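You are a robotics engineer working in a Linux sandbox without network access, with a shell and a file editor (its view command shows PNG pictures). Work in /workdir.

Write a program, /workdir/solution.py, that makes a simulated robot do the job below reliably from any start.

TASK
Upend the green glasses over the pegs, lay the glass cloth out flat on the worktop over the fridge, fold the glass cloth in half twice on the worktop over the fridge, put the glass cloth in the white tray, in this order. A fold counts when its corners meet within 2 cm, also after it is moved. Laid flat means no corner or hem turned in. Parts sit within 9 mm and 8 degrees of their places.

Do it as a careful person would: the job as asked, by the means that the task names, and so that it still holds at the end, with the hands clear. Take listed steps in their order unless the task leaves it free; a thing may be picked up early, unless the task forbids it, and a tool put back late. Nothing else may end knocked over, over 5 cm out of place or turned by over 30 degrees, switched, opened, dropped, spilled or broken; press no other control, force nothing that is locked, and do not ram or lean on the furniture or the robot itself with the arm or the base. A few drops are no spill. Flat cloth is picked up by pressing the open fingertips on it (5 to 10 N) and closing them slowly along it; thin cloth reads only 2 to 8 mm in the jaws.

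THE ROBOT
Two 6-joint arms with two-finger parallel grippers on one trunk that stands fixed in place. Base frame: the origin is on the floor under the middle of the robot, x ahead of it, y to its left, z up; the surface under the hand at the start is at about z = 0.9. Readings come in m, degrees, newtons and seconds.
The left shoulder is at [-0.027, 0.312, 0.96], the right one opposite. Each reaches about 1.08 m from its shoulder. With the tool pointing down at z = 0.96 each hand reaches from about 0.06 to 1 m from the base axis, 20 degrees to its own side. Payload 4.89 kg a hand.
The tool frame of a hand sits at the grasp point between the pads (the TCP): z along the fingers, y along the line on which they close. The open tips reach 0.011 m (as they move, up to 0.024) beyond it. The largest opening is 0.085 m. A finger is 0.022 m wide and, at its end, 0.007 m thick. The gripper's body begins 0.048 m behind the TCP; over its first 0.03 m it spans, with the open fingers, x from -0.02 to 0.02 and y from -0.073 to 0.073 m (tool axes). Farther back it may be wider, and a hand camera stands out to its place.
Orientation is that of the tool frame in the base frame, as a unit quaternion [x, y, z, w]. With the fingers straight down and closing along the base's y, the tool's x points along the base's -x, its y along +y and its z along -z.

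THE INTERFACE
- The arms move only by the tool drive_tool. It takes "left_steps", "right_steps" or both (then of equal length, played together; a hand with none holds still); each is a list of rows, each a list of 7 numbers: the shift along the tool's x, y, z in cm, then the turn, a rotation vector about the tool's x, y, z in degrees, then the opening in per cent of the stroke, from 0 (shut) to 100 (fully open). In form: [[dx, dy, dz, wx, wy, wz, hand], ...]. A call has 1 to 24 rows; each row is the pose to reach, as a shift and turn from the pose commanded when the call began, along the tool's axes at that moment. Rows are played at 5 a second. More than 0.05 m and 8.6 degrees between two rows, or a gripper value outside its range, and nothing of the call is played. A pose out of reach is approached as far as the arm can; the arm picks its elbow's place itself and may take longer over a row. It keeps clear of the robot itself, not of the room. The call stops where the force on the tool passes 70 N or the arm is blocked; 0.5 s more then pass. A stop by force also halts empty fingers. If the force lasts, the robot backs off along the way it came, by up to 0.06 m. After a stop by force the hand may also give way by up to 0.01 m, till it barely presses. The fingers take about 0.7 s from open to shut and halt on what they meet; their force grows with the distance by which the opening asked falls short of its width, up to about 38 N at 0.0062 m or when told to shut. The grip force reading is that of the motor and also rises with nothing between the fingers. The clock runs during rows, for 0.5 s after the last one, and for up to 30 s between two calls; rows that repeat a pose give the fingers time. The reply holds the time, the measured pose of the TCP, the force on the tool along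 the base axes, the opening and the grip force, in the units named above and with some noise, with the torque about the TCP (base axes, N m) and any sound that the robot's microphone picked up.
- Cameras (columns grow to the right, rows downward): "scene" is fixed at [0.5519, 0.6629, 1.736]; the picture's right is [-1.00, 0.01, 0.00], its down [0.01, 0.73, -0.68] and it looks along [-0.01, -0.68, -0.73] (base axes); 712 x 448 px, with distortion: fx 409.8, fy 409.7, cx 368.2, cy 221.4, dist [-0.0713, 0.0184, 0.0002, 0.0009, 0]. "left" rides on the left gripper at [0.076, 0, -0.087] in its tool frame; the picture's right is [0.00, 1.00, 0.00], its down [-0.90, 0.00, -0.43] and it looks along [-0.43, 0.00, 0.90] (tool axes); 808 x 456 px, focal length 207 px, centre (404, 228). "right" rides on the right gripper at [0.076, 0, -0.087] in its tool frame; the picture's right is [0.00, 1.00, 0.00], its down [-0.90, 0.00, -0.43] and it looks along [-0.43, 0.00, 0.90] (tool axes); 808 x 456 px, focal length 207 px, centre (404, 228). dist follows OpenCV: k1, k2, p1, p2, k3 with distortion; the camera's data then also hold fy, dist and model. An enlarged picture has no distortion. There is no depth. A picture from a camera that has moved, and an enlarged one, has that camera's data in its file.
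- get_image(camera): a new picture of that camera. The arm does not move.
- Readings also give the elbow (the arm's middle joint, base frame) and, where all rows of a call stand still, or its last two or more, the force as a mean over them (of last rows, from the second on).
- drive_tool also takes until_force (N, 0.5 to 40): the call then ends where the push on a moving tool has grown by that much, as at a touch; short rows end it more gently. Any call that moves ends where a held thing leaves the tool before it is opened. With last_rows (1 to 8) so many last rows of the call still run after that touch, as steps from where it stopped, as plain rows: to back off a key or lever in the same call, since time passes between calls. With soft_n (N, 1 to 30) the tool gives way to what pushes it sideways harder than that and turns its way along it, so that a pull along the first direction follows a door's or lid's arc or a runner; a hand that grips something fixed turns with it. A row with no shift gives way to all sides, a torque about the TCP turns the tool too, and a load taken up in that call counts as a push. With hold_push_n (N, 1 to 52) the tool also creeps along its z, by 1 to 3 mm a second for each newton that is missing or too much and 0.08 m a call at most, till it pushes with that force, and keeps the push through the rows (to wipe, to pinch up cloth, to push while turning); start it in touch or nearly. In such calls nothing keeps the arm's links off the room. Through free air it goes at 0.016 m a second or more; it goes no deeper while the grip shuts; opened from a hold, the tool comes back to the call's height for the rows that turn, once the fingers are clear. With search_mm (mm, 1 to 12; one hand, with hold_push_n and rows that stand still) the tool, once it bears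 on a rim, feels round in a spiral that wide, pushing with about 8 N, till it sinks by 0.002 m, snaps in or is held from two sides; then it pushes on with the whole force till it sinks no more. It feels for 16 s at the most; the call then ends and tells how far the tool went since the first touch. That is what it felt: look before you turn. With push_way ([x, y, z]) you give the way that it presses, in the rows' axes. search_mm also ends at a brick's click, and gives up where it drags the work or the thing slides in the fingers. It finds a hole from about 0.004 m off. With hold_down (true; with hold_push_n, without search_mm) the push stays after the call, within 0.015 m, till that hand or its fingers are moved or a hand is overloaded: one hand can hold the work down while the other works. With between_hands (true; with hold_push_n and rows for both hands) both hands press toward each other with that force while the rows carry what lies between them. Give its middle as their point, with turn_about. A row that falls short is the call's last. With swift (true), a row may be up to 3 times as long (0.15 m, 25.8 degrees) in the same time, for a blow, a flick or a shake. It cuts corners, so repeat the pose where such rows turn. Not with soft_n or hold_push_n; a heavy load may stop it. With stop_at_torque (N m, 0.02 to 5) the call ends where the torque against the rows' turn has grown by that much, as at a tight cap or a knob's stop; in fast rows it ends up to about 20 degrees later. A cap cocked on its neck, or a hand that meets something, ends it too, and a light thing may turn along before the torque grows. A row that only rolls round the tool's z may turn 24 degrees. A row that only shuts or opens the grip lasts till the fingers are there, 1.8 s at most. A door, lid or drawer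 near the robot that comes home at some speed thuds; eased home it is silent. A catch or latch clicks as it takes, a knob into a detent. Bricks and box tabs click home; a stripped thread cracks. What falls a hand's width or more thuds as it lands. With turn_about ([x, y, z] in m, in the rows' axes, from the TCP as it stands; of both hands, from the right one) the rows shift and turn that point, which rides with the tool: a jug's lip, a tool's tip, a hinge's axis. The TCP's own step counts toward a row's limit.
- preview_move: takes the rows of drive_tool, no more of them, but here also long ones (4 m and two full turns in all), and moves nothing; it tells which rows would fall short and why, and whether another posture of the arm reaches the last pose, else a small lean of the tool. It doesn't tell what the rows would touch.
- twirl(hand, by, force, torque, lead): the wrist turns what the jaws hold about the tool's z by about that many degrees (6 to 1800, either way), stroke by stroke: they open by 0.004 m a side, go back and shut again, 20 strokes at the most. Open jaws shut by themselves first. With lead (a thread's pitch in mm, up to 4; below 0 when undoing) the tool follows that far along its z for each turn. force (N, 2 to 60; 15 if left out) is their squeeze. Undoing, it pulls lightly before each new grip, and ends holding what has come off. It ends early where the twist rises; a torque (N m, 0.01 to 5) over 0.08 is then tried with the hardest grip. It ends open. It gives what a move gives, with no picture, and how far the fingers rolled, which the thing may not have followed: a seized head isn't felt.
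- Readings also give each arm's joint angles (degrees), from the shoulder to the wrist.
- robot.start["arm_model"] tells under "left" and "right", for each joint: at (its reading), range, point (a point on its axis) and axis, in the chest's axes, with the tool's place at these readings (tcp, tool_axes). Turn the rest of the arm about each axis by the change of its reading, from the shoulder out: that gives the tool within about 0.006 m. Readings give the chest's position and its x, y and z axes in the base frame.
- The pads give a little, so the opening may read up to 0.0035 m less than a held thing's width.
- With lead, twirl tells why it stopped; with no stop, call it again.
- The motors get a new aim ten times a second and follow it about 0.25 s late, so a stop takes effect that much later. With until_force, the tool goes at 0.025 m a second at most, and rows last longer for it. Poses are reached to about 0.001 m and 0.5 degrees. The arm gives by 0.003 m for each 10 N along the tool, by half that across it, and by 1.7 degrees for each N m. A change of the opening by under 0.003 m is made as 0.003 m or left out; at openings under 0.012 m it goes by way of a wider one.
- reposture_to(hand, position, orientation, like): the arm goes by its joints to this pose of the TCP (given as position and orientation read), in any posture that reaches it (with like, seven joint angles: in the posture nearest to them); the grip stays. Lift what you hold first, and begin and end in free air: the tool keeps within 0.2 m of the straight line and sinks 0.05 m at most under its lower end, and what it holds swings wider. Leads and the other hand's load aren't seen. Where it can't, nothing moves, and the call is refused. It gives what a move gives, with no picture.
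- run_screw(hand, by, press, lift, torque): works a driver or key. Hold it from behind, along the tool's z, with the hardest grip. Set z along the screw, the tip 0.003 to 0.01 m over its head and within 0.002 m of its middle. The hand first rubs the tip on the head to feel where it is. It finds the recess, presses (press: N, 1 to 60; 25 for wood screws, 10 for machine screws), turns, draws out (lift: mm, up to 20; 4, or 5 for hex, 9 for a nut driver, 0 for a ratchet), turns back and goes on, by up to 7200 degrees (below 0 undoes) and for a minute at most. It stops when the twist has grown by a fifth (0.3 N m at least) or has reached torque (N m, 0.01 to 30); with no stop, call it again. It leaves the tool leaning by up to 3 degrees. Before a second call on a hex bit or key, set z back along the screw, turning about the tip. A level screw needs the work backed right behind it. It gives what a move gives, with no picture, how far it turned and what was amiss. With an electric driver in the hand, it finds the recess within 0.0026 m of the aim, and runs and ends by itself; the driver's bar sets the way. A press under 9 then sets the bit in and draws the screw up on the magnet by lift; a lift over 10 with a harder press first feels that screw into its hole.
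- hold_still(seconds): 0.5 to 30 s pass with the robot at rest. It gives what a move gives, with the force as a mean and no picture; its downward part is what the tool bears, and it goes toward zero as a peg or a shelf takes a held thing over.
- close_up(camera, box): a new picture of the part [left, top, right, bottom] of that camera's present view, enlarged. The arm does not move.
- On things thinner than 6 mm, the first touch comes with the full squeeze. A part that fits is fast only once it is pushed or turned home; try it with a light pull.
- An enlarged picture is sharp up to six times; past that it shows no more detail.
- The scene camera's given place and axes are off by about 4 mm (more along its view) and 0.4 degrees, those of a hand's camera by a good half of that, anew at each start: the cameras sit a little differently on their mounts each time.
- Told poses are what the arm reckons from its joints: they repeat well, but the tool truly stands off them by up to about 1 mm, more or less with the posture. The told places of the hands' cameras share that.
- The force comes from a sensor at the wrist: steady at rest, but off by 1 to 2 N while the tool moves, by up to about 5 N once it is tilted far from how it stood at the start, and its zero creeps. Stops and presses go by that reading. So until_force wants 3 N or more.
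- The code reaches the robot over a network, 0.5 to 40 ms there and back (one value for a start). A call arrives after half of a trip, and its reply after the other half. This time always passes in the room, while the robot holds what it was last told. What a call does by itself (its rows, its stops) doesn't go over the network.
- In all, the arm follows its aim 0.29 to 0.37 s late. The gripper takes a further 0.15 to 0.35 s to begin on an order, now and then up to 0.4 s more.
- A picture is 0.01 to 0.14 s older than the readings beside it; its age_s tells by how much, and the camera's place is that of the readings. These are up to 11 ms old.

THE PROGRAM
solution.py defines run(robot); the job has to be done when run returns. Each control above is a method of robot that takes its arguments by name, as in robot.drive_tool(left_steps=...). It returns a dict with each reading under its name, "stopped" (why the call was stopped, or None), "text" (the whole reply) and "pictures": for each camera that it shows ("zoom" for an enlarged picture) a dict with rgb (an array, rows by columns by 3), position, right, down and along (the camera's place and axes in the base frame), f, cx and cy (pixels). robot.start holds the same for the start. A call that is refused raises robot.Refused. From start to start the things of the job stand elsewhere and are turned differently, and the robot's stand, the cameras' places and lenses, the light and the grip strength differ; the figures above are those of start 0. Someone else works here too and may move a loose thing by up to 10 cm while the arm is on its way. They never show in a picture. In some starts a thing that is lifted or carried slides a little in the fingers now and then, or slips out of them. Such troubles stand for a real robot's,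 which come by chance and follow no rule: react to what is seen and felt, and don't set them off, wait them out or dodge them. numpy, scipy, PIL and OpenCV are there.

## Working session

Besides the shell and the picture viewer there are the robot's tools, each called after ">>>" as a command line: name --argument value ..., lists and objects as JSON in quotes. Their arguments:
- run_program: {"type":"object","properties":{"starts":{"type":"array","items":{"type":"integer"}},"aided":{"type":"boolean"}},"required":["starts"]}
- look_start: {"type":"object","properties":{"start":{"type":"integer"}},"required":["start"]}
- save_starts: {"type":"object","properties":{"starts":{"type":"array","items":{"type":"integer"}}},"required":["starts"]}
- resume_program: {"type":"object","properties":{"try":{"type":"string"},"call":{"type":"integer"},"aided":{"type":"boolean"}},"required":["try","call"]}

Start 0 reads:
time: 0.0
left_position: [0.3885, -0.0158, 1.2415]
left_orientation: [0.0, 1.0, 0.0, 0.0]
left_contact_force: [0.0, 0.0, 0.0]
left_ft_torque: [0.0, 0.0, 0.0]
left_width: 0.085
left_gripper_force: 0.0
left_joint angles: [38.8, 6.8, 0.0, 68.1, 74.9, 90.0, 38.8]
left_elbow: [0.095, 0.383, 1.382]
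right_position: [0.4806, -0.4022, 1.2007]
right_orientation: [0.001, 1.0, 0.0, 0.001]
right_contact_force: [0.0, 0.0, 0.0]
right_ft_torque: [0.0, 0.0, 0.0]
right_width: 0.085
right_gripper_force: 0.1
right_joint angles: [-16.1, -11.9, 0.0, 92.1, 80.3, 90.0, -16.1]
right_elbow: [-0.022, -0.389, 1.376]
chest position: [-0.0, 0.0001, 0.9599]
chest axes: [[1.0, -0.0002, 0.0], [0.0002, 1.0, 0.0], [0.0, 0.0, 1.0]]
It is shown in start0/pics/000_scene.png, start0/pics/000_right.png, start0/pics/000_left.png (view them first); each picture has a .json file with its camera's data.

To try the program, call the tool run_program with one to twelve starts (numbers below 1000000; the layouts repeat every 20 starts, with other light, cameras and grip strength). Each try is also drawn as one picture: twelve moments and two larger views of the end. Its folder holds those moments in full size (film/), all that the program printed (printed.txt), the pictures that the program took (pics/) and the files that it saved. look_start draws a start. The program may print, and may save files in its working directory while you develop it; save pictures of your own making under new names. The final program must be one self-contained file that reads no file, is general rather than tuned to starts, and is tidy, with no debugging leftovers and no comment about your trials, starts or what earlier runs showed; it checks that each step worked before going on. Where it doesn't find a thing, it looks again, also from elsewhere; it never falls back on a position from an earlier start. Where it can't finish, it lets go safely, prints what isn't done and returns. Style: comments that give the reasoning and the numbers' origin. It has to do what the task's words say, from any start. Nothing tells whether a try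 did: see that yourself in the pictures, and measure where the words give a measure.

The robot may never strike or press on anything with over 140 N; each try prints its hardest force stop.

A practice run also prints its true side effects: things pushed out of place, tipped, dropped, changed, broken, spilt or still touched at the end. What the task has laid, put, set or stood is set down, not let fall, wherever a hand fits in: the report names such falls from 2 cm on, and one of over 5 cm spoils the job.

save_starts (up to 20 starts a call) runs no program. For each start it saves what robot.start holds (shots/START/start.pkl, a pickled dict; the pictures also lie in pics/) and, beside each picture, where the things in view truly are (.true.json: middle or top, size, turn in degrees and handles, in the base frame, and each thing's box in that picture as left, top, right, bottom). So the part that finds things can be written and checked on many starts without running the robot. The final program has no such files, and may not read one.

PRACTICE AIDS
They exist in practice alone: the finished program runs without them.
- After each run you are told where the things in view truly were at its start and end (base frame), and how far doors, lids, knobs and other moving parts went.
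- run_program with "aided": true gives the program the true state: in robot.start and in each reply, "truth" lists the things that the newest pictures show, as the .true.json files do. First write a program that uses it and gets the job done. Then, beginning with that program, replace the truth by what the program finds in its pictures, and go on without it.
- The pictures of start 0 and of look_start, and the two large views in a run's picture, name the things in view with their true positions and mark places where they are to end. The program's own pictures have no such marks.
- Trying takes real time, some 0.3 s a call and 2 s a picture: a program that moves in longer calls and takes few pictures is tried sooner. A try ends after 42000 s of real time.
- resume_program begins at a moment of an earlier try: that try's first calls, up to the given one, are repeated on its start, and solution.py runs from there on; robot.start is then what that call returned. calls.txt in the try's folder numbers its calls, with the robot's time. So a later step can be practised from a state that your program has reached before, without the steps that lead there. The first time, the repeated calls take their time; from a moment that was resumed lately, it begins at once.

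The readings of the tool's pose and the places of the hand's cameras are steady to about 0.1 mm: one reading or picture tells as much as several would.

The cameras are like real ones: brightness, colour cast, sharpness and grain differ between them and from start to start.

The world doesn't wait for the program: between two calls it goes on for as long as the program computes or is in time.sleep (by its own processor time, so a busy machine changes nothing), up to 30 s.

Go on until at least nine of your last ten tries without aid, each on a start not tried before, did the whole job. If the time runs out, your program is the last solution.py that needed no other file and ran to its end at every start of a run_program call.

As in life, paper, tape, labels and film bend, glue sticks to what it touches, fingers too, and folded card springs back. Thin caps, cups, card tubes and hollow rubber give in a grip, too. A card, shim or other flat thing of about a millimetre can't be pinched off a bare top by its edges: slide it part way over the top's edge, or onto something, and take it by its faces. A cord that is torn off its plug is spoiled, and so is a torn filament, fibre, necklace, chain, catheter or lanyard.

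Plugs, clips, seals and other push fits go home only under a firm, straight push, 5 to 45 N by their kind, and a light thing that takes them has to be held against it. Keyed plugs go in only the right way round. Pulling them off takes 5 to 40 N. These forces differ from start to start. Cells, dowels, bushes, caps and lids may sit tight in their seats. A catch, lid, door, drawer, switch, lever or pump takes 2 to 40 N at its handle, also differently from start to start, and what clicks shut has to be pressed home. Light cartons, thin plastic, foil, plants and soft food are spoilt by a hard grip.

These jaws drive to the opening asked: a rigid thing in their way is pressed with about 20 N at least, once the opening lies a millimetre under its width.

```bash
cd /workdir; ls -laR . | head -50; cat start0/pics/*.json; nproc; free -g; python3 -c "import sys, cv2, scipy, numpy; print(sys.version, cv2.__version__, scipy.__version__, numpy.__version__)"; pip list 2>/dev/null
```

```text
.:
total 16
drwxr-xr-x  4 agent agent 4096 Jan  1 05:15 .
drwxr-xr-x 22 root  root  4096 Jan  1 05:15 ..
drwxr-xr-x  2 agent agent 4096 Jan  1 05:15 pics
drwxr-xr-x  3 agent agent 4096 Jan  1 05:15 start0

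./pics:
total 8
drwxr-xr-x 2 agent agent 4096 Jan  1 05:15 .
drwxr-xr-x 4 agent agent 4096 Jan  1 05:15 ..

./start0:
total 12
drwxr-xr-x 3 agent agent 4096 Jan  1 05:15 .
drwxr-xr-x 4 agent agent 4096 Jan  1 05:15 ..
drwxr-xr-x 2 agent agent 4096 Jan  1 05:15 pics

./start0/pics:
total 1420
drwxr-xr-x 2 agent agent   4096 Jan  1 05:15 .
drwxr-xr-x 3 agent agent   4096 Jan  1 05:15 ..
-rw-r--r-- 1 agent agent    197 Jan  1  1970 000_left.json
-rw-r--r-- 1 agent agent 519490 Jan  1  1970 000_left.png
-rw-r--r-- 1 agent agent    197 Jan  1  1970 000_right.json
-rw-r--r-- 1 agent agent 422926 Jan  1  1970 000_right.png
-rw-r--r-- 1 agent agent    273 Jan  1  1970 000_scene.json
-rw-r--r-- 1 agent agent 484170 Jan  1  1970 000_scene.png
{"position": [0.3137, -0.0154, 1.328], "right": [0.0004, 1.0, -0.0005], "down": [0.9026, -0.0002, 0.4304], "along": [0.4304, -0.0006, -0.9026], "f": 206.9, "cx": 404.0, "cy": 228.0, "age_s": 0.045}{"position": [0.4048, -0.4034, 1.2885], "right": [0.003, 1.0, -0.0017], "down": [0.9016, -0.0019, 0.4327], "along": [0.4327, -0.0028, -0.9016], "f": 206.9, "cx": 404.0, "cy": 228.0, "age_s": 0.013}{"position": [0.5519, 0.6629, 1.736], "right": [-0.9999, 0.0132, 0.0], "down": [0.0097, 0.734, -0.6791], "along": [-0.0089, -0.679, -0.7341], "f": 409.8, "cx": 368.2, "cy": 221.4, "fy": 409.7, "dist": [-0.0713, 0.0184, 0.0002, 0.0009, 0], "model": "radial", "age_s": 0.021}2
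               total        used        free      shared  buff/cache   available
Mem:               3           0           3           0           0           3
Swap:              0           0           0
3.13.15 (main, Aug  5 2026, 12:25:43) [GCC 15.3.0] 4.12.0 1.16.1 2.3.5
```

View /workdir/start0/pics/000_scene.png

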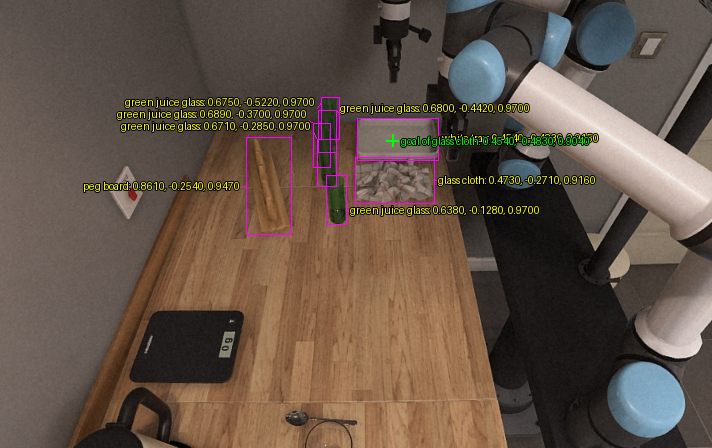

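View /workdir/start0/pics/000_right.png

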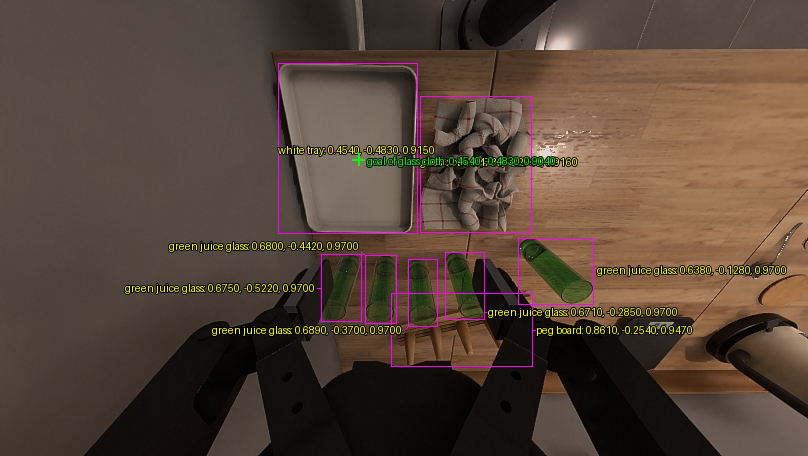

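View /workdir/start0/pics/000_left.png

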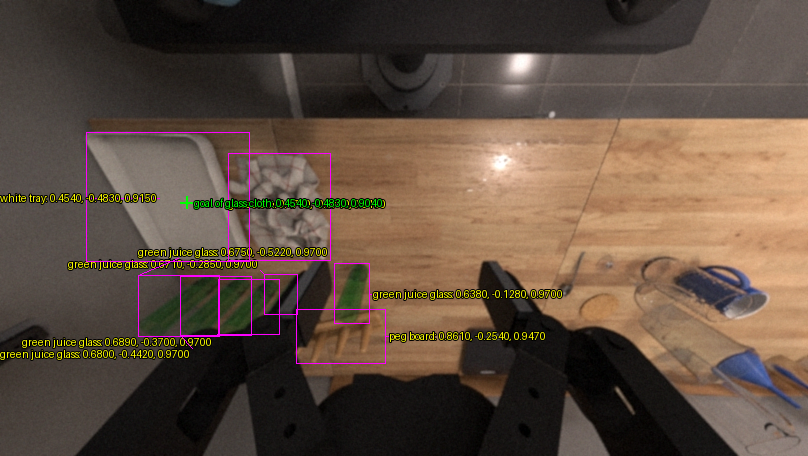

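>>> save_starts --starts '[0,1,2,3,4,5,6,7,8,9,10,11,12,13,14,15,16,17,18,19]'

```text
shots/0: start.pkl, pics/000_scene.true.json, pics/000_right.true.json, pics/000_left.true.json
shots/1: start.pkl, pics/000_scene.true.json, pics/000_right.true.json, pics/000_left.true.json
shots/2: start.pkl, pics/000_scene.true.json, pics/000_right.true.json, pics/000_left.true.json
shots/3: start.pkl, pics/000_scene.true.json, pics/000_right.true.json, pics/000_left.true.json
shots/4: start.pkl, pics/000_scene.true.json, pics/000_right.true.json, pics/000_left.true.json
shots/5: start.pkl, pics/000_scene.true.json, pics/000_right.true.json, pics/000_left.true.json
shots/6: start.pkl, pics/000_scene.true.json, pics/000_right.true.json, pics/000_left.true.json
shots/7: start.pkl, pics/000_scene.true.json, pics/000_right.true.json, pics/000_left.true.json
shots/8: start.pkl, pics/000_scene.true.json, pics/000_right.true.json, pics/000_left.true.json
shots/9: start.pkl, pics/000_scene.true.json, pics/000_right.true.json, pics/000_left.true.json
shots/10: start.pkl, pics/000_scene.true.json, pics/000_right.true.json, pics/000_left.true.json
shots/11: start.pkl, pics/000_scene.true.json, pics/000_right.true.json, pics/000_left.true.json
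shots/12: start.pkl, pics/000_scene.true.json, pics/000_right.true.json, pics/000_left.true.json
shots/13: start.pkl, pics/000_scene.true.json, pics/000_right.true.json, pics/000_left.true.json
shots/14: start.pkl, pics/000_scene.true.json, pics/000_right.true.json, pics/000_left.true.json
shots/15: start.pkl, pics/000_scene.true.json, pics/000_right.true.json, pics/000_left.true.json
shots/16: start.pkl, pics/000_scene.true.json, pics/000_right.true.json, pics/000_left.true.json
shots/17: start.pkl, pics/000_scene.true.json, pics/000_right.true.json, pics/000_left.true.json
shots/18: start.pkl, pics/000_scene.true.json, pics/000_right.true.json, pics/000_left.true.json
shots/19: start.pkl, pics/000_scene.true.json, pics/000_right.true.json, pics/000_left.true.json
```

```bash
cd /workdir; ls shots/0 shots/0/pics; cat shots/0/pics/000_scene.true.json; echo; python3 -c "
import pickle
d=pickle.load(open('shots/0/start.pkl','rb'))
for k,v in d.items():
    if k=='pictures':
        for c,p in v.items(): print(c,{a:(b if a!='rgb' else b.shape) for a,b in p.items()})
    else: print(k,':',v)
"
```

```text
shots/0:
pics
start.pkl

shots/0/pics:
000_left.json
000_left.png
000_left.true.json
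000_right.json
000_right.png
000_right.true.json
000_scene.json
000_scene.png
000_scene.true.json
{"time_s": 0.0, "things": [{"name": "peg board", "centre": [0.861, -0.254, 0.947], "size": [0.36, 0.08, 0.095], "yaw": -72.0, "tilt": 0, "foot_top_z": [0.9, 0.995], "box": [246, 137, 291, 234]}, {"name": "green juice glass", "centre": [0.638, -0.128, 0.97], "size": [0.048, 0.048, 0.14], "yaw": -93.0, "tilt": 0, "foot_top_z": [0.9, 1.04], "box": [326, 175, 346, 224]}, {"name": "green juice glass", "centre": [0.671, -0.285, 0.97], "size": [0.048, 0.048, 0.14], "yaw": -112.0, "tilt": 0, "foot_top_z": [0.9, 1.04], "box": [317, 139, 336, 186]}, {"name": "green juice glass", "centre": [0.689, -0.37, 0.97], "size": [0.048, 0.048, 0.14], "yaw": -83.0, "tilt": 0, "foot_top_z": [0.9, 1.04], "box": [313, 123, 330, 167]}, {"name": "green juice glass", "centre": [0.68, -0.442, 0.97], "size": [0.048, 0.048, 0.14], "yaw": -90.0, "tilt": 0, "foot_top_z": [0.9, 1.04], "box": [318, 110, 336, 152]}, {"name": "green juice glass", "centre": [0.675, -0.522, 0.97], "size": [0.048, 0.048, 0.14], "yaw": -99.0, "tilt": 0, "foot_top_z": [0.9, 1.04], "box": [321, 97, 339, 139]}, {"name": "glass cloth", "centre": [0.473, -0.271, 0.916], "corners": [[0.594, -0.361, 0.903], [0.588, -0.199, 0.901], [0.357, -0.215, 0.901], [0.364, -0.347, 0.901]], "top_z": 0.948, "own_corners": [[0.364, -0.347, 0.901], [0.594, -0.361, 0.903], [0.588, -0.199, 0.901], [0.357, -0.215, 0.901]], "lies_open": 0.28, "box": [355, 157, 434, 203]}, {"name": "worktop over the fridge", "top": [0.57, 0.06, 0.9], "size": [0.6, 0.5], "yaw": -90.0}, {"name": "cloth tray", "top": [0.454, -0.483, 0.904], "size": [0.259, 0.194], "yaw": -1.0}, {"name": "white tray", "centre": [0.454, -0.483, 0.915], "size": [0.265, 0.2, 0.03], "yaw": -1.0, "tilt":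 0, "foot_top_z": [0.9, 0.93], "box": [357, 118, 438, 160]}]}
stopped : None
text : time: 0.0
left_position: [0.3885, -0.0158, 1.2415]
left_orientation: [0.0, 1.0, 0.0, 0.0]
left_contact_force: [0.0, 0.0, 0.0]
left_ft_torque: [0.0, 0.0, 0.0]
left_width: 0.085
left_gripper_force: 0.0
left_joint angles: [38.8, 6.8, 0.0, 68.1, 74.9, 90.0, 38.8]
left_elbow: [0.095, 0.383, 1.382]
right_position: [0.4806, -0.4022, 1.2007]
right_orientation: [0.001, 1.0, 0.0, 0.001]
right_contact_force: [0.0, 0.0, 0.0]
right_ft_torque: [0.0, 0.0, 0.0]
right_width: 0.085
right_gripper_force: 0.1
right_joint angles: [-16.1, -11.9, 0.0, 92.1, 80.3, 90.0, -16.1]
right_elbow: [-0.022, -0.389, 1.376]
chest position: [-0.0, 0.0001, 0.9599]
chest axes: [[1.0, -0.0002, 0.0], [0.0002, 1.0, 0.0], [0.0, 0.0, 1.0]]
time : 0.0
left_position : [0.3885, -0.0158, 1.2415]
left_orientation : [0.0, 1.0, 0.0, 0.0]
left_contact_force : [0.0, 0.0, 0.0]
left_ft_torque : [0.0, 0.0, 0.0]
left_width : 0.085
left_gripper_force : 0.0
left_joint angles : [38.8, 6.8, 0.0, 68.1, 74.9, 90.0, 38.8]
left_elbow : [0.095, 0.383, 1.382]
right_position : [0.4806, -0.4022, 1.2007]
right_orientation : [0.001, 1.0, 0.0, 0.001]
right_contact_force : [0.0, 0.0, 0.0]
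right_ft_torque : [0.0, 0.0, 0.0]
right_width : 0.085
right_gripper_force : 0.1
right_joint angles : [-16.1, -11.9, 0.0, 92.1, 80.3, 90.0, -16.1]
right_elbow : [-0.022, -0.389, 1.376]
chest position : [-0.0, 0.0001, 0.9599]
chest axes : [[1.0, -0.0002, 0.0], [0.0002, 1.0, 0.0], [0.0, 0.0, 1.0]]
scene {'position': array([0.5519, 0.6629, 1.736 ]), 'right': array([-0.9999,  0.0132,  0.    ]), 'down': array([ 0.0097,  0.734 , -0.6791]), 'along': array([-0.0089, -0.679 , -0.7341]), 'f': 409.8, 'cx': 368.2, 'cy': 221.4, 'fy': 409.7, 'dist': array([-0.0713,  0.0184,  0.0002,  0.0009,  0.    ]), 'model': 'radial', 'age_s': 0.021, 'rgb': (448, 712, 3)}
right {'position': array([ 0.4048, -0.4034,  1.2885]), 'right': array([ 0.003 ,  1.    , -0.0017]), 'down': array([ 0.9016, -0.0019,  0.4327]), 'along': array([ 0.4327, -0.0028, -0.9016]), 'f': 206.9, 'cx': 404.0, 'cy': 228.0, 'age_s': 0.013, 'rgb': (456, 808, 3)}
left {'position': array([ 0.3137, -0.0154,  1.328 ]), 'right': array([ 4.e-04,  1.e+00, -5.e-04]), 'down': array([ 9.026e-01, -2.000e-04,  4.304e-01]), 'along': array([ 4.304e-01, -6.000e-04, -9.026e-01]), 'f': 206.9, 'cx': 404.0, 'cy': 228.0, 'age_s': 0.045, 'rgb': (456, 808, 3)}
arm_model : {'left': {'at': [38.78, 6.82, 0.0, 68.15, 74.93, 90.0, 38.83], 'range': [[-170.0, 170.0], [-95.0, 112.0], [0.0, 0.0], [2.0, 164.0], [-66.0, 273.0], [-170.0, 170.0], [-175.0, 175.0]], 'point': [[0.06, 0.42, 0.0], [-0.0264, 0.3124, 0.0], [-0.0264, 0.3124, 0.0], [0.0949, 0.3829, 0.422], [0.3901, 0.1459, 0.5237], [0.3105, 0.0468, 0.5237], [0.3885, -0.0158, 0.4237]], 'axis': [[0.0, 0.0, -1.0], [0.6263, 0.7796, 0.0], [0.0, 0.0, 0.0], [0.6263, 0.7796, 0.0], [-0.6263, -0.7796, 0.0], [0.7796, -0.6263, -0.0005], [0.0003, -0.0003, 1.0]], 'slides': [False, False, False, False, False, False, False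], 'tcp': [0.3884, -0.0157, 0.2816], 'tool_axes': [[-1.0, -0.001, 0.0003], [-0.001, 1.0, 0.0003], [-0.0003, 0.0003, -1.0]]}, 'right': {'at': [-16.14, -11.92, 0.0, 92.11, 80.32, 90.01, -16.05], 'range': [[-170.0, 170.0], [-95.0, 112.0], [0.0, 0.0], [2.0, 164.0], [-66.0, 273.0], [-170.0, 170.0], [-175.0, 175.0]], 'point': [[0.06, -0.42, 0.0], [0.0984, -0.2874, 0.0], [0.0984, -0.2874, 0.0], [-0.0224, -0.3889, 0.4158], [0.3487, -0.4963, 0.4826], [0.384, -0.3743, 0.4826], [0.4803, -0.4022, 0.3828]], 'axis': [[0.0, 0.0, 1.0], [0.278, 0.9606, 0.0], [0.0, 0.0, 0.0], [0.278, 0.9606, 0.0], [-0.278, -0.9606, 0.0], [-0.9606, 0.278, -0.0022], [0.0021, -0.0008, -1.0]], 'slides': [False, False, False, False, False, False, False], 'tcp': [0.4805, -0.4023, 0.2408], 'tool_axes': [[-1.0, 0.0016, -0.0021], [0.0016, 1.0, -0.0008], [0.0021, -0.0008, -1.0]]}}
```

```bash
cd /workdir; mkdir -p v; python3 -c "
import pickle,cv2,numpy as np
for cam in ['scene','right','left']:
  for g in range(4):
    ims=[]
    for s in range(g*6,min(20,g*6+6)):
        d=pickle.load(open(f'shots/{s}/start.pkl','rb'))
        im=d['pictures'][cam]['rgb'][:,:,::-1].copy()
        cv2.putText(im,str(s),(10,30),0,1,(0,255,255),2)
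        ims.append(im)
    while len(ims)<6: ims.append(ims[0]*0)
    cv2.imwrite(f'v/{cam}{g}.png',np.vstack([np.hstack(ims[i:i+2]) for i in (0,2,4)]))
"
```

```text
(no output)
```

View /workdir/v/scene0.png

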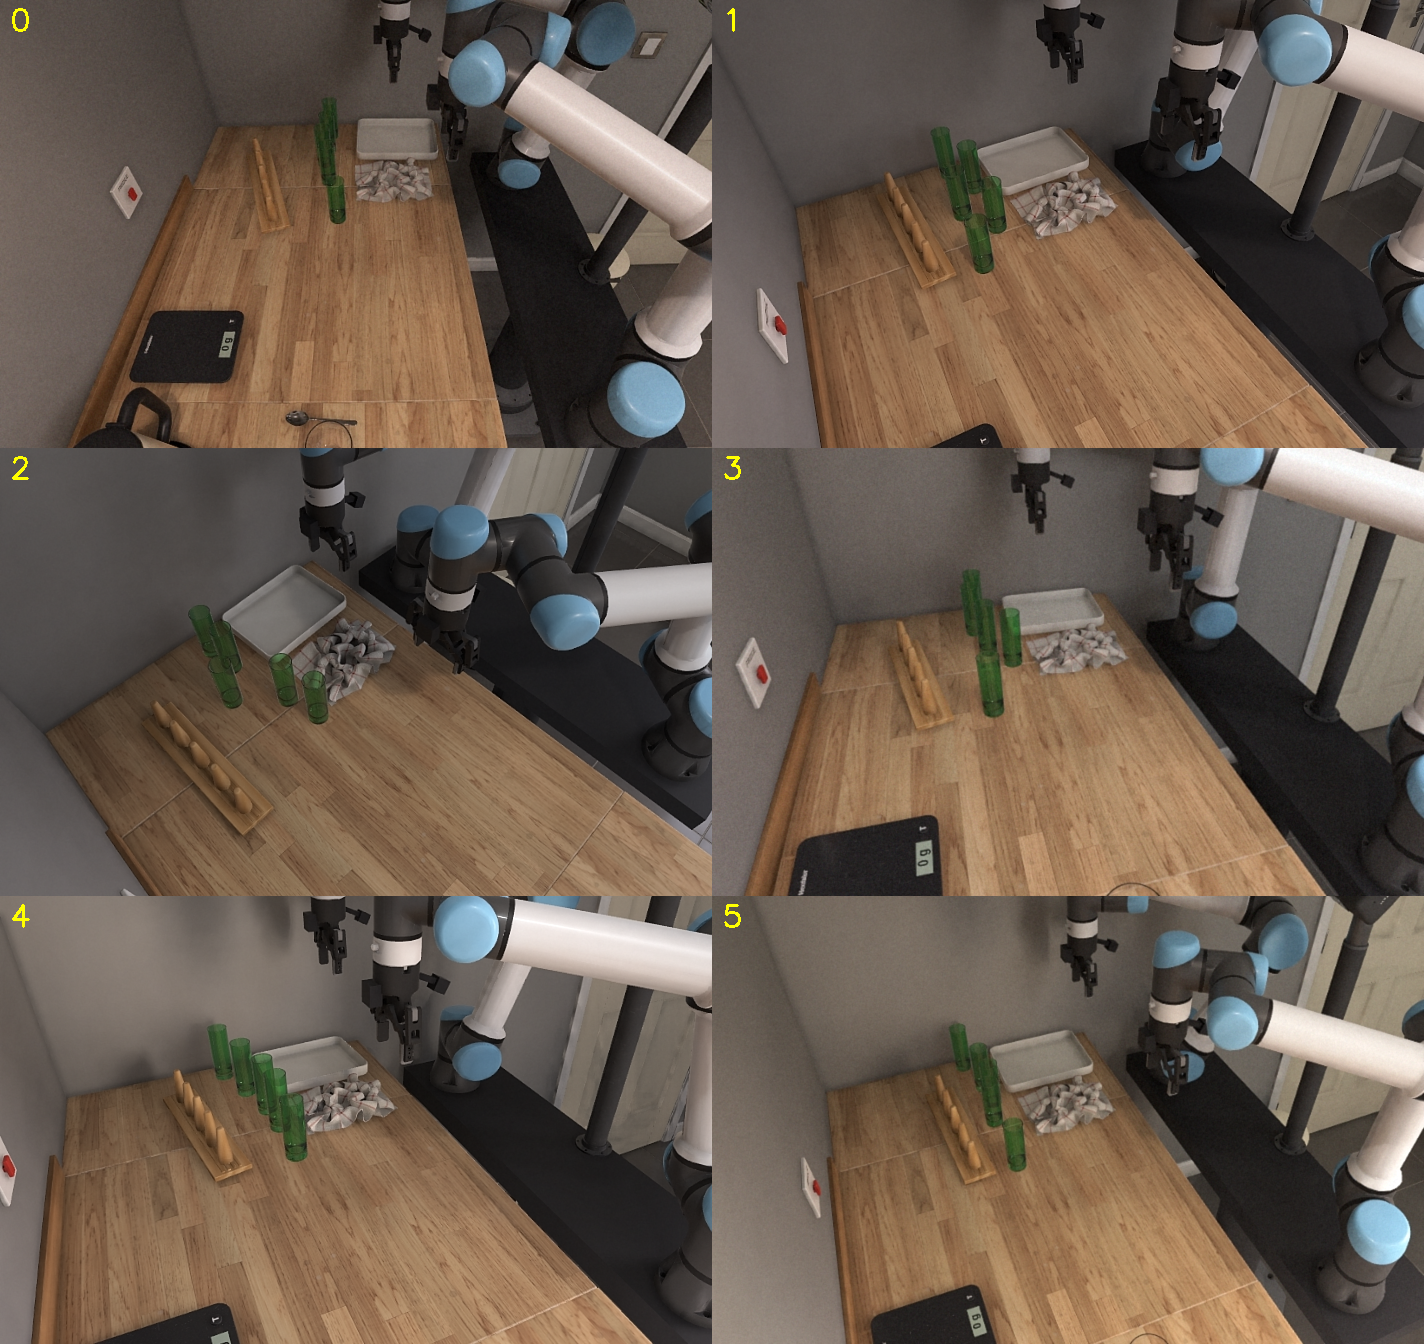

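View /workdir/v/scene1.png

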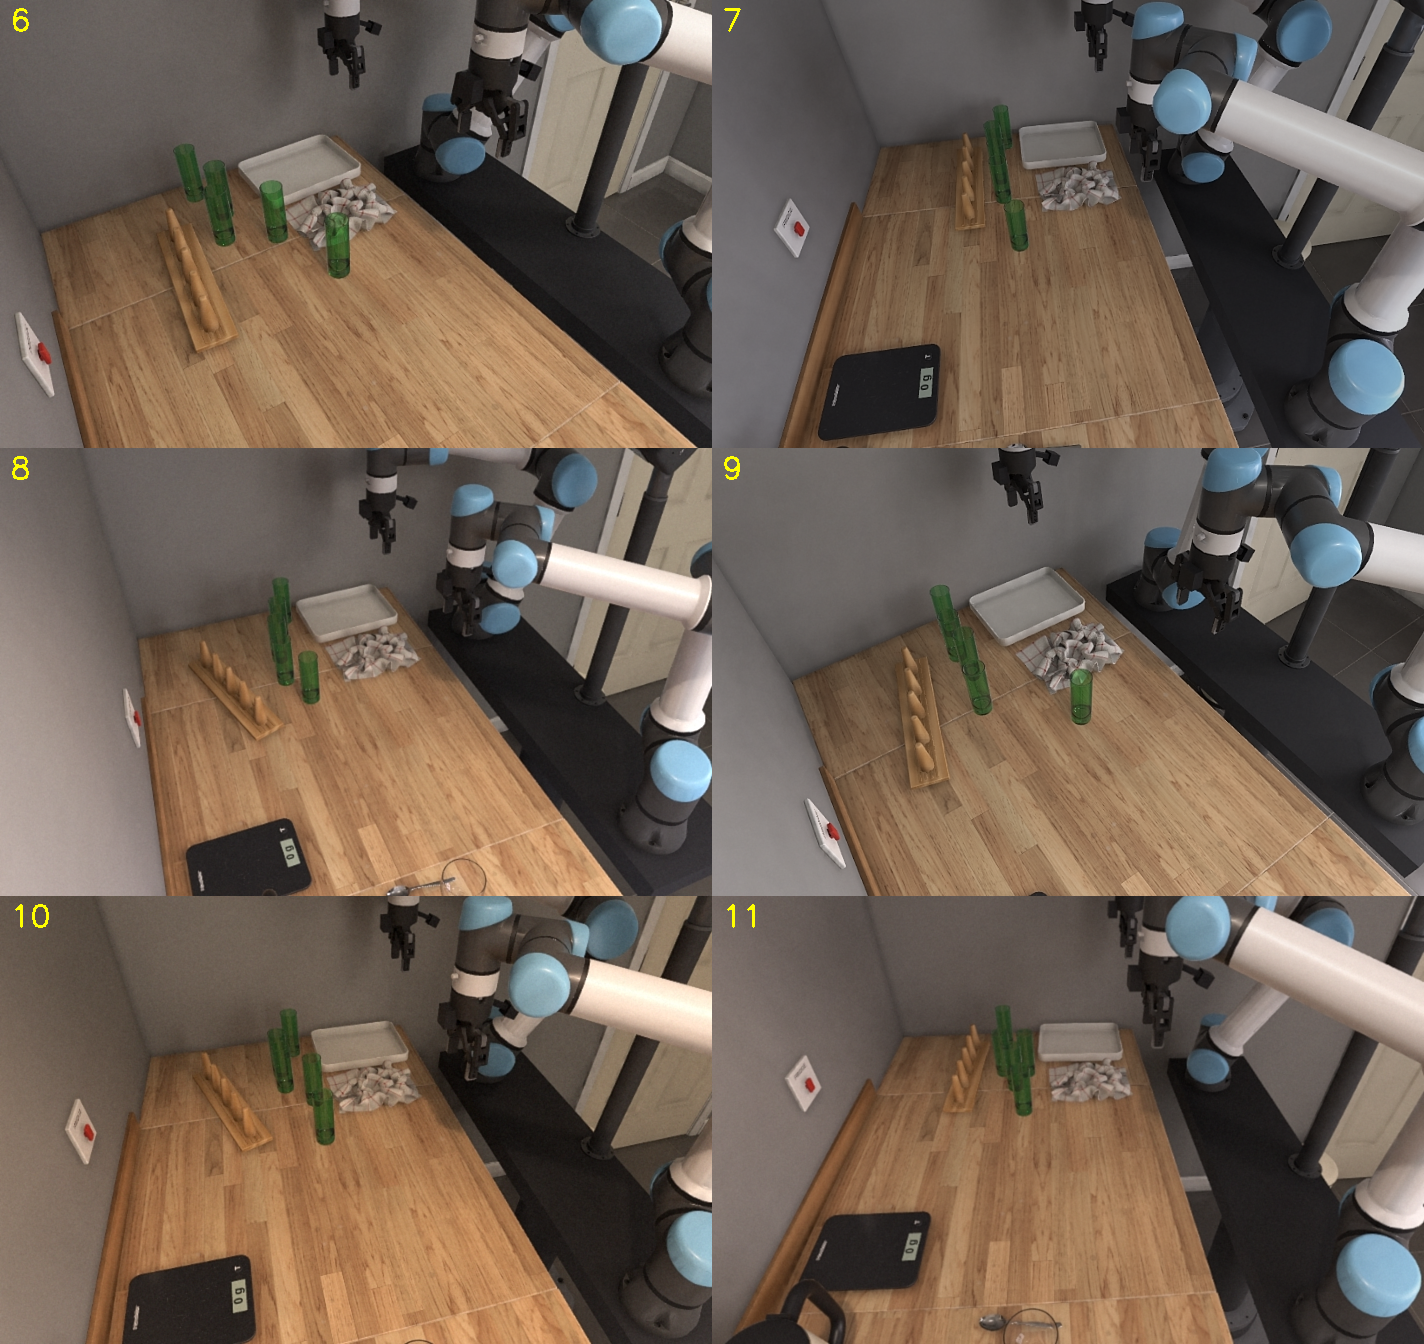

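```bash
cd /workdir; python3 -c "
import json,pickle
for s in range(20):
    T={}
    G=[]
    for c in ['scene','right','left']:
        for t in json.load(open(f'shots/{s}/pics/000_{c}.true.json'))['things']:
            t.pop('box',None)
            T[t['name']+str(t.get('centre',''))]=t
    d=pickle.load(open(f'shots/{s}/start.pkl','rb'))
    print('--',s,d['left_position'],d['right_position'],d['pictures']['scene']['position'])
    gl=[t for t in T.values() if 'juice' in t['name'] or 'green' in t['name']]
    print('  G',[t['centre'][:2] for t in gl],set(tuple(t['size']) for t in gl),set(t['name'] for t in gl))
    for t in T.values():
        if t in gl: continue
        if t['name']=='glass cloth': print('  cloth',t['centre'],t['top_z'],t['lies_open'],[c[:2] for c in t['own_corners']])
        elif t['name']!='cloth tray': print('  ',t['name'],t.get('centre',t.get('top')),t['size'],t['yaw'])
"
```

```text
-- 0 [0.3885, -0.0158, 1.2415] [0.4806, -0.4022, 1.2007] [0.5519 0.6629 1.736 ]
  G [[0.638, -0.128], [0.671, -0.285], [0.689, -0.37], [0.68, -0.442], [0.675, -0.522]] {(0.048, 0.048, 0.14)} {'green juice glass'}
   peg board [0.861, -0.254, 0.947] [0.36, 0.08, 0.095] -72.0
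  cloth [0.473, -0.271, 0.916] 0.948 0.28 [[0.364, -0.347], [0.594, -0.361], [0.588, -0.199], [0.357, -0.215]]
   worktop over the fridge [0.57, 0.06, 0.9] [0.6, 0.5] -90.0
   white tray [0.454, -0.483, 0.915] [0.265, 0.2, 0.03] -1.0
-- 1 [0.3875, 0.0212, 1.2452] [0.4342, -0.3547, 1.2239] [0.8842 0.5881 1.735 ]
  G [[0.727, -0.176], [0.656, -0.282], [0.716, -0.363], [0.658, -0.448], [0.699, -0.54]] {(0.048, 0.048, 0.14)} {'green juice glass'}
   peg board [0.844, -0.355, 0.947] [0.36, 0.08, 0.095] -86.0
  cloth [0.473, -0.271, 0.916] 0.948 0.28 [[0.364, -0.347], [0.594, -0.361], [0.588, -0.199], [0.357, -0.215]]
   worktop over the fridge [0.57, 0.06, 0.9] [0.6, 0.5] -90.0
   white tray [0.477, -0.482, 0.915] [0.265, 0.2, 0.03] 2.0
-- 2 [0.4741, -0.0138, 1.1592] [0.4429, -0.3431, 1.1628] [0.979  0.318  1.9098]
  G [[0.625, -0.199], [0.644, -0.282], [0.738, -0.367], [0.681, -0.446], [0.687, -0.52]] {(0.048, 0.048, 0.14)} {'green juice glass'}
   peg board [0.879, -0.278, 0.947] [0.36, 0.08, 0.095] -88.0
  cloth [0.473, -0.271, 0.916] 0.948 0.28 [[0.364, -0.347], [0.594, -0.361], [0.588, -0.199], [0.357, -0.215]]
   worktop over the fridge [0.57, 0.06, 0.9] [0.6, 0.5] -90.0
   white tray [0.485, -0.486, 0.915] [0.265, 0.2, 0.03] 4.0
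-- 3 [0.3879, 0.0002, 1.2182] [0.5398, -0.4276, 1.1905] [0.7638 0.763  1.5749]
  G [[0.712, -0.091], [0.641, -0.271], [0.694, -0.336], [0.719, -0.447], [0.706, -0.533]] {(0.048, 0.048, 0.14)} {'green juice glass'}
   peg board [0.872, -0.247, 0.947] [0.36, 0.08, 0.095] -78.0
  cloth [0.473, -0.271, 0.916] 0.948 0.28 [[0.364, -0.347], [0.594, -0.361], [0.588, -0.199], [0.357, -0.215]]
   worktop over the fridge [0.57, 0.06, 0.9] [0.6, 0.5] -90.0
   white tray [0.494, -0.49, 0.915] [0.265, 0.2, 0.03] -1.0
-- 4 [0.4731, -0.0189, 1.1767] [0.4451, -0.4069, 1.2029] [0.8446 0.7065 1.5834]
  G [[0.633, -0.139], [0.636, -0.252], [0.643, -0.331], [0.671, -0.433], [0.706, -0.538]] {(0.048, 0.048, 0.14)} {'green juice glass'}
   peg board [0.8, -0.303, 0.947] [0.36, 0.08, 0.095] -80.0
  cloth [0.473, -0.271, 0.916] 0.948 0.28 [[0.364, -0.347], [0.594, -0.361], [0.588, -0.199], [0.357, -0.215]]
   worktop over the fridge [0.57, 0.06, 0.9] [0.6, 0.5] -90.0
   white tray [0.488, -0.484, 0.915] [0.265, 0.2, 0.03] 3.0
-- 5 [0.3851, 0.0493, 1.2225] [0.3735, -0.4173, 1.1781] [0.8747 0.8493 1.9573]
  G [[0.666, -0.118], [0.677, -0.292], [0.66, -0.364], [0.667, -0.443], [0.699, -0.557]] {(0.048, 0.048, 0.14)} {'green juice glass'}
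   peg board [0.778, -0.285, 0.947] [0.36, 0.08, 0.095] -85.0
  cloth [0.473, -0.271, 0.916] 0.948 0.28 [[0.364, -0.347], [0.594, -0.36], [0.588, -0.198], [0.357, -0.215]]
   worktop over the fridge [0.57, 0.06, 0.9] [0.6, 0.5] -90.0
   white tray [0.481, -0.485, 0.915] [0.265, 0.2, 0.03] 0.0
-- 6 [0.3845, 0.0462, 1.2444] [0.3757, -0.4155, 1.1675] [0.9512 0.5817 1.7023]
  G [[0.573, -0.118], [0.634, -0.285], [0.738, -0.34], [0.707, -0.425], [0.742, -0.53]] {(0.048, 0.048, 0.14)} {'green juice glass'}
   peg board [0.842, -0.25, 0.947] [0.36, 0.08, 0.095] -95.0
  cloth [0.473, -0.271, 0.916] 0.948 0.28 [[0.364, -0.347], [0.594, -0.36], [0.588, -0.198], [0.357, -0.215]]
   worktop over the fridge [0.57, 0.06, 0.9] [0.6, 0.5] -90.0
   white tray [0.48, -0.478, 0.915] [0.265, 0.2, 0.03] 2.0
-- 7 [0.3882, -0.0058, 1.1968] [0.4083, -0.384, 1.2396] [0.6154 0.6466 1.7182]
  G [[0.657, -0.084], [0.692, -0.269], [0.696, -0.351], [0.704, -0.444], [0.676, -0.528]] {(0.048, 0.048, 0.14)} {'green juice glass'}
   peg board [0.789, -0.341, 0.947] [0.36, 0.08, 0.095] -89.0
  cloth [0.473, -0.271, 0.916] 0.948 0.28 [[0.364, -0.347], [0.594, -0.361], [0.588, -0.199], [0.357, -0.215]]
   worktop over the fridge [0.57, 0.06, 0.9] [0.6, 0.5] -90.0
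   white tray [0.496, -0.486, 0.915] [0.265, 0.2, 0.03] 0.0
-- 8 [0.388, -0.0009, 1.186] [0.4259, -0.365, 1.2014] [0.9549 0.9106 1.9315]
  G [[0.691, -0.169], [0.734, -0.26], [0.724, -0.355], [0.701, -0.437], [0.667, -0.529]] {(0.048, 0.048, 0.14)} {'green juice glass'}
   peg board [0.878, -0.253, 0.947] [0.36, 0.08, 0.095] -71.0
  cloth [0.473, -0.271, 0.916] 0.948 0.28 [[0.364, -0.347], [0.594, -0.361], [0.588, -0.199], [0.357, -0.215]]
   worktop over the fridge [0.57, 0.06, 0.9] [0.6, 0.5] -90.0
   white tray [0.484, -0.485, 0.915] [0.265, 0.2, 0.03] 3.0
-- 9 [0.3879, 0.0163, 1.2184] [0.4905, -0.4483, 1.2318] [0.959  0.4672 1.8426]
  G [[0.566, -0.104], [0.739, -0.254], [0.713, -0.361], [0.716, -0.438], [0.696, -0.531]] {(0.048, 0.048, 0.14)} {'green juice glass'}
   peg board [0.872, -0.307, 0.947] [0.36, 0.08, 0.095] -106.0
  cloth [0.473, -0.271, 0.916] 0.948 0.28 [[0.364, -0.347], [0.594, -0.361], [0.588, -0.199], [0.357, -0.215]]
   worktop over the fridge [0.57, 0.06, 0.9] [0.6, 0.5] -90.0
   white tray [0.48, -0.494, 0.915] [0.265, 0.2, 0.03] 0.0
-- 10 [0.387, 0.0279, 1.1842] [0.3712, -0.4201, 1.1991] [0.7469 0.6991 1.6864]
  G [[0.641, -0.114], [0.642, -0.263], [0.711, -0.337], [0.715, -0.406], [0.67, -0.507]] {(0.048, 0.048, 0.14)} {'green juice glass'}
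   peg board [0.865, -0.294, 0.947] [0.36, 0.08, 0.095] -70.0
  cloth [0.473, -0.271, 0.916] 0.948 0.28 [[0.364, -0.347], [0.594, -0.36], [0.588, -0.198], [0.357, -0.215]]
   worktop over the fridge [0.57, 0.06, 0.9] [0.6, 0.5] -90.0
   white tray [0.471, -0.481, 0.915] [0.265, 0.2, 0.03] 0.0
-- 11 [0.3867, 0.0303, 1.2408] [0.3685, -0.4225, 1.2405] [0.5671 0.7291 1.6294]
  G [[0.662, -0.16], [0.689, -0.271], [0.657, -0.339], [0.727, -0.347], [0.73, -0.499]] {(0.048, 0.048, 0.14)} {'green juice glass'}
   peg board [0.834, -0.344, 0.947] [0.36, 0.08, 0.095] -92.0
  cloth [0.473, -0.271, 0.916] 0.948 0.28 [[0.364, -0.347], [0.594, -0.36], [0.588, -0.198], [0.357, -0.215]]
   worktop over the fridge [0.57, 0.06, 0.9] [0.6, 0.5] -90.0
   white tray [0.491, -0.493, 0.915] [0.265, 0.2, 0.03] -2.0
-- 12 [0.3882, 0.0153, 1.2347] [0.3614, -0.4286, 1.2533] [0.5568 0.593  1.8089]
  G [[0.687, -0.064], [0.682, -0.258], [0.675, -0.36], [0.681, -0.441], [0.697, -0.538]] {(0.048, 0.048, 0.14)} {'green juice glass'}
   peg board [0.829, -0.344, 0.947] [0.36, 0.08, 0.095] -73.0
  cloth [0.473, -0.271, 0.916] 0.948 0.28 [[0.364, -0.347], [0.594, -0.36], [0.588, -0.198], [0.357, -0.215]]
   worktop over the fridge [0.57, 0.06, 0.9] [0.6, 0.5] -90.0
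   white tray [0.49, -0.482, 0.915] [0.265, 0.2, 0.03] -2.0
-- 13 [0.3856, 0.0406, 1.1847] [0.4373, -0.3507, 1.2338] [0.9085 0.9607 1.8526]
  G [[0.584, -0.115], [0.643, -0.275], [0.675, -0.364], [0.708, -0.436], [0.69, -0.532]] {(0.048, 0.048, 0.14)} {'green juice glass'}
   peg board [0.845, -0.29, 0.947] [0.36, 0.08, 0.095] -100.0
  cloth [0.473, -0.271, 0.916] 0.948 0.28 [[0.364, -0.347], [0.594, -0.361], [0.588, -0.199], [0.357, -0.215]]
   worktop over the fridge [0.57, 0.06, 0.9] [0.6, 0.5] -90.0
   white tray [0.484, -0.489, 0.915] [0.265, 0.2, 0.03] 4.0
-- 14 [0.3872, 0.0316, 1.2161] [0.4283, -0.3609, 1.2443] [0.6865 0.6616 1.6823]
  G [[0.618, -0.175], [0.683, -0.269], [0.673, -0.343], [0.68, -0.437], [0.675, -0.551]] {(0.048, 0.048, 0.14)} {'green juice glass'}
   peg board [0.769, -0.394, 0.947] [0.36, 0.08, 0.095] -92.0
  cloth [0.473, -0.271, 0.916] 0.948 0.28 [[0.364, -0.347], [0.594, -0.361], [0.588, -0.199], [0.357, -0.215]]
   worktop over the fridge [0.57, 0.06, 0.9] [0.6, 0.5] -90.0
   white tray [0.49, -0.488, 0.915] [0.265, 0.2, 0.03] 3.0
-- 15 [0.4725, 0.0412, 1.1562] [0.4774, -0.4288, 1.18] [0.9504 1.0924 2.277 ]
  G [[0.624, -0.168], [0.69, -0.277], [0.68, -0.365], [0.674, -0.445], [0.71, -0.516]] {(0.048, 0.048, 0.14)} {'green juice glass'}
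   peg board [0.806, -0.375, 0.947] [0.36, 0.08, 0.095] -89.0
  cloth [0.473, -0.271, 0.916] 0.948 0.28 [[0.364, -0.347], [0.594, -0.36], [0.588, -0.198], [0.357, -0.215]]
   worktop over the fridge [0.57, 0.06, 0.9] [0.6, 0.5] -90.0
   white tray [0.464, -0.485, 0.915] [0.265, 0.2, 0.03] 5.0
-- 16 [0.3882, -0.0081, 1.227] [0.4306, -0.3591, 1.2349] [0.9656 0.9352 1.8101]
  G [[0.65, -0.182], [0.664, -0.256], [0.689, -0.348], [0.679, -0.447], [0.675, -0.534]] {(0.048, 0.048, 0.14)} {'green juice glass'}
   peg board [0.807, -0.375, 0.947] [0.36, 0.08, 0.095] -86.0
  cloth [0.473, -0.271, 0.916] 0.948 0.28 [[0.364, -0.347], [0.594, -0.361], [0.588, -0.199], [0.357, -0.215]]
   worktop over the fridge [0.57, 0.06, 0.9] [0.6, 0.5] -90.0
   white tray [0.448, -0.496, 0.915] [0.265, 0.2, 0.03] 0.0
-- 17 [0.3883, 0.0105, 1.2274] [0.4446, -0.412, 1.2092] [0.536  0.7428 1.6157]
  G [[0.649, -0.127], [0.636, -0.262], [0.729, -0.312], [0.661, -0.444], [0.716, -0.528]] {(0.048, 0.048, 0.14)} {'green juice glass'}
   peg board [0.845, -0.304, 0.947] [0.36, 0.08, 0.095] -81.0
  cloth [0.473, -0.271, 0.916] 0.948 0.28 [[0.364, -0.347], [0.594, -0.361], [0.588, -0.199], [0.357, -0.215]]
   worktop over the fridge [0.57, 0.06, 0.9] [0.6, 0.5] -90.0
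   white tray [0.464, -0.495, 0.915] [0.265, 0.2, 0.03] -1.0
-- 18 [0.4729, 0.0352, 1.1758] [0.4029, -0.3889, 1.2015] [0.8182 0.6747 1.6139]
  G [[0.58, -0.124], [0.683, -0.271], [0.687, -0.349], [0.677, -0.435], [0.681, -0.549]] {(0.048, 0.048, 0.14)} {'green juice glass'}
   peg board [0.769, -0.329, 0.947] [0.36, 0.08, 0.095] -91.0
  cloth [0.473, -0.271, 0.916] 0.948 0.28 [[0.364, -0.347], [0.594, -0.361], [0.588, -0.199], [0.357, -0.215]]
   worktop over the fridge [0.57, 0.06, 0.9] [0.6, 0.5] -90.0
   white tray [0.482, -0.49, 0.915] [0.265, 0.2, 0.03] 2.0
-- 19 [0.3879, 0.0013, 1.1913] [0.3862, -0.4064, 1.1537] [0.8441 0.6046 1.7184]
  G [[0.631, -0.154], [0.691, -0.261], [0.653, -0.35], [0.646, -0.445], [0.664, -0.527]] {(0.048, 0.048, 0.14)} {'green juice glass'}
   peg board [0.812, -0.369, 0.947] [0.36, 0.08, 0.095] -81.0
  cloth [0.473, -0.271, 0.916] 0.948 0.28 [[0.364, -0.347], [0.594, -0.361], [0.588, -0.199], [0.357, -0.215]]
   worktop over the fridge [0.57, 0.06, 0.9] [0.6, 0.5] -90.0
   white tray [0.461, -0.49, 0.915] [0.265, 0.2, 0.03] -3.0
```

```bash
cd /workdir; ls; python3 -c "
import pickle,cv2,numpy as np
ims=[]
for s in [0,3,9,15]:
    d=pickle.load(open(f'shots/{s}/start.pkl','rb'))
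    im=d['pictures']['right']['rgb'][:,:,::-1].copy()
    im=cv2.resize(im[30:400,230:650],None,fx=1.8,fy=1.8,interpolation=cv2.INTER_CUBIC)
    ims.append(im)
cv2.imwrite('v/a.png',np.vstack([np.hstack(ims[:2]),np.hstack(ims[2:])]))
"
```

```text
pics
shots
start0
v
```

View /workdir/v/a.png

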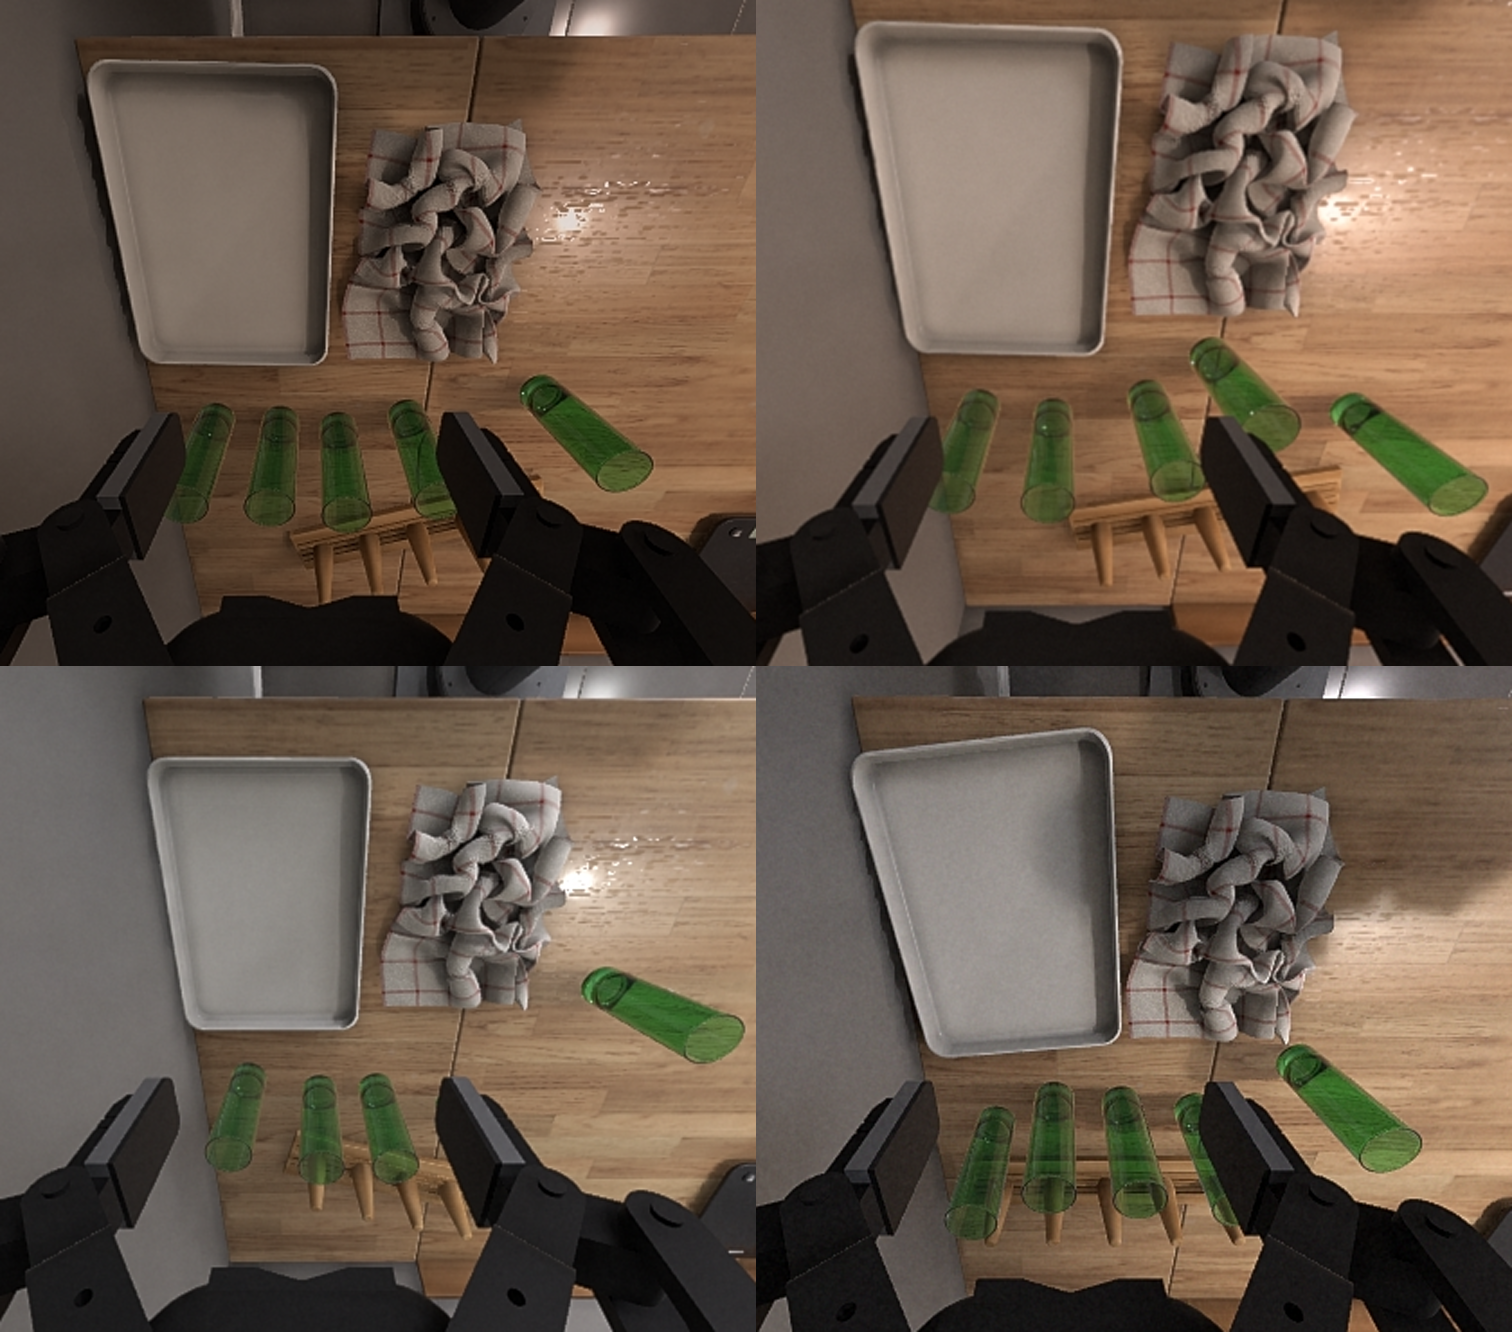

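>>> look_start --start 14

```text
time: 0.0
left_position: [0.3872, 0.0316, 1.2161]
left_orientation: [0.001, 1.0, 0.001, 0.001]
left_contact_force: [0.0, 0.0, 0.0]
left_ft_torque: [0.0, 0.0, 0.0]
left_width: 0.0853
left_gripper_force: 0.0
left_joint angles: [34.7, 0.6, 0.0, 78.6, 79.3, 90.1, 34.6]
left_elbow: [0.06, 0.4119, 1.3849]
right_position: [0.4283, -0.3609, 1.2443]
right_orientation: [0.0, 1.0, -0.001, 0.0]
right_contact_force: [0.0, 0.0, 0.0]
right_ft_torque: [0.0, 0.0, 0.0]
right_width: 0.0853
right_gripper_force: 0.0
right_joint angles: [-11.9, -17.1, 0.0, 89.3, 72.2, 90.1, -11.9]
right_elbow: [-0.0609, -0.3868, 1.3659]
chest position: [0.0001, 0.0, 0.9602]
chest axes: [[1.0, -0.0002, 0.0], [0.0002, 1.0, 0.0], [0.0, 0.0, 1.0]]
pictures: runs/002_start14/pics/000_scene.png, runs/002_start14/pics/000_right.png, runs/002_start14/pics/000_left.png
```

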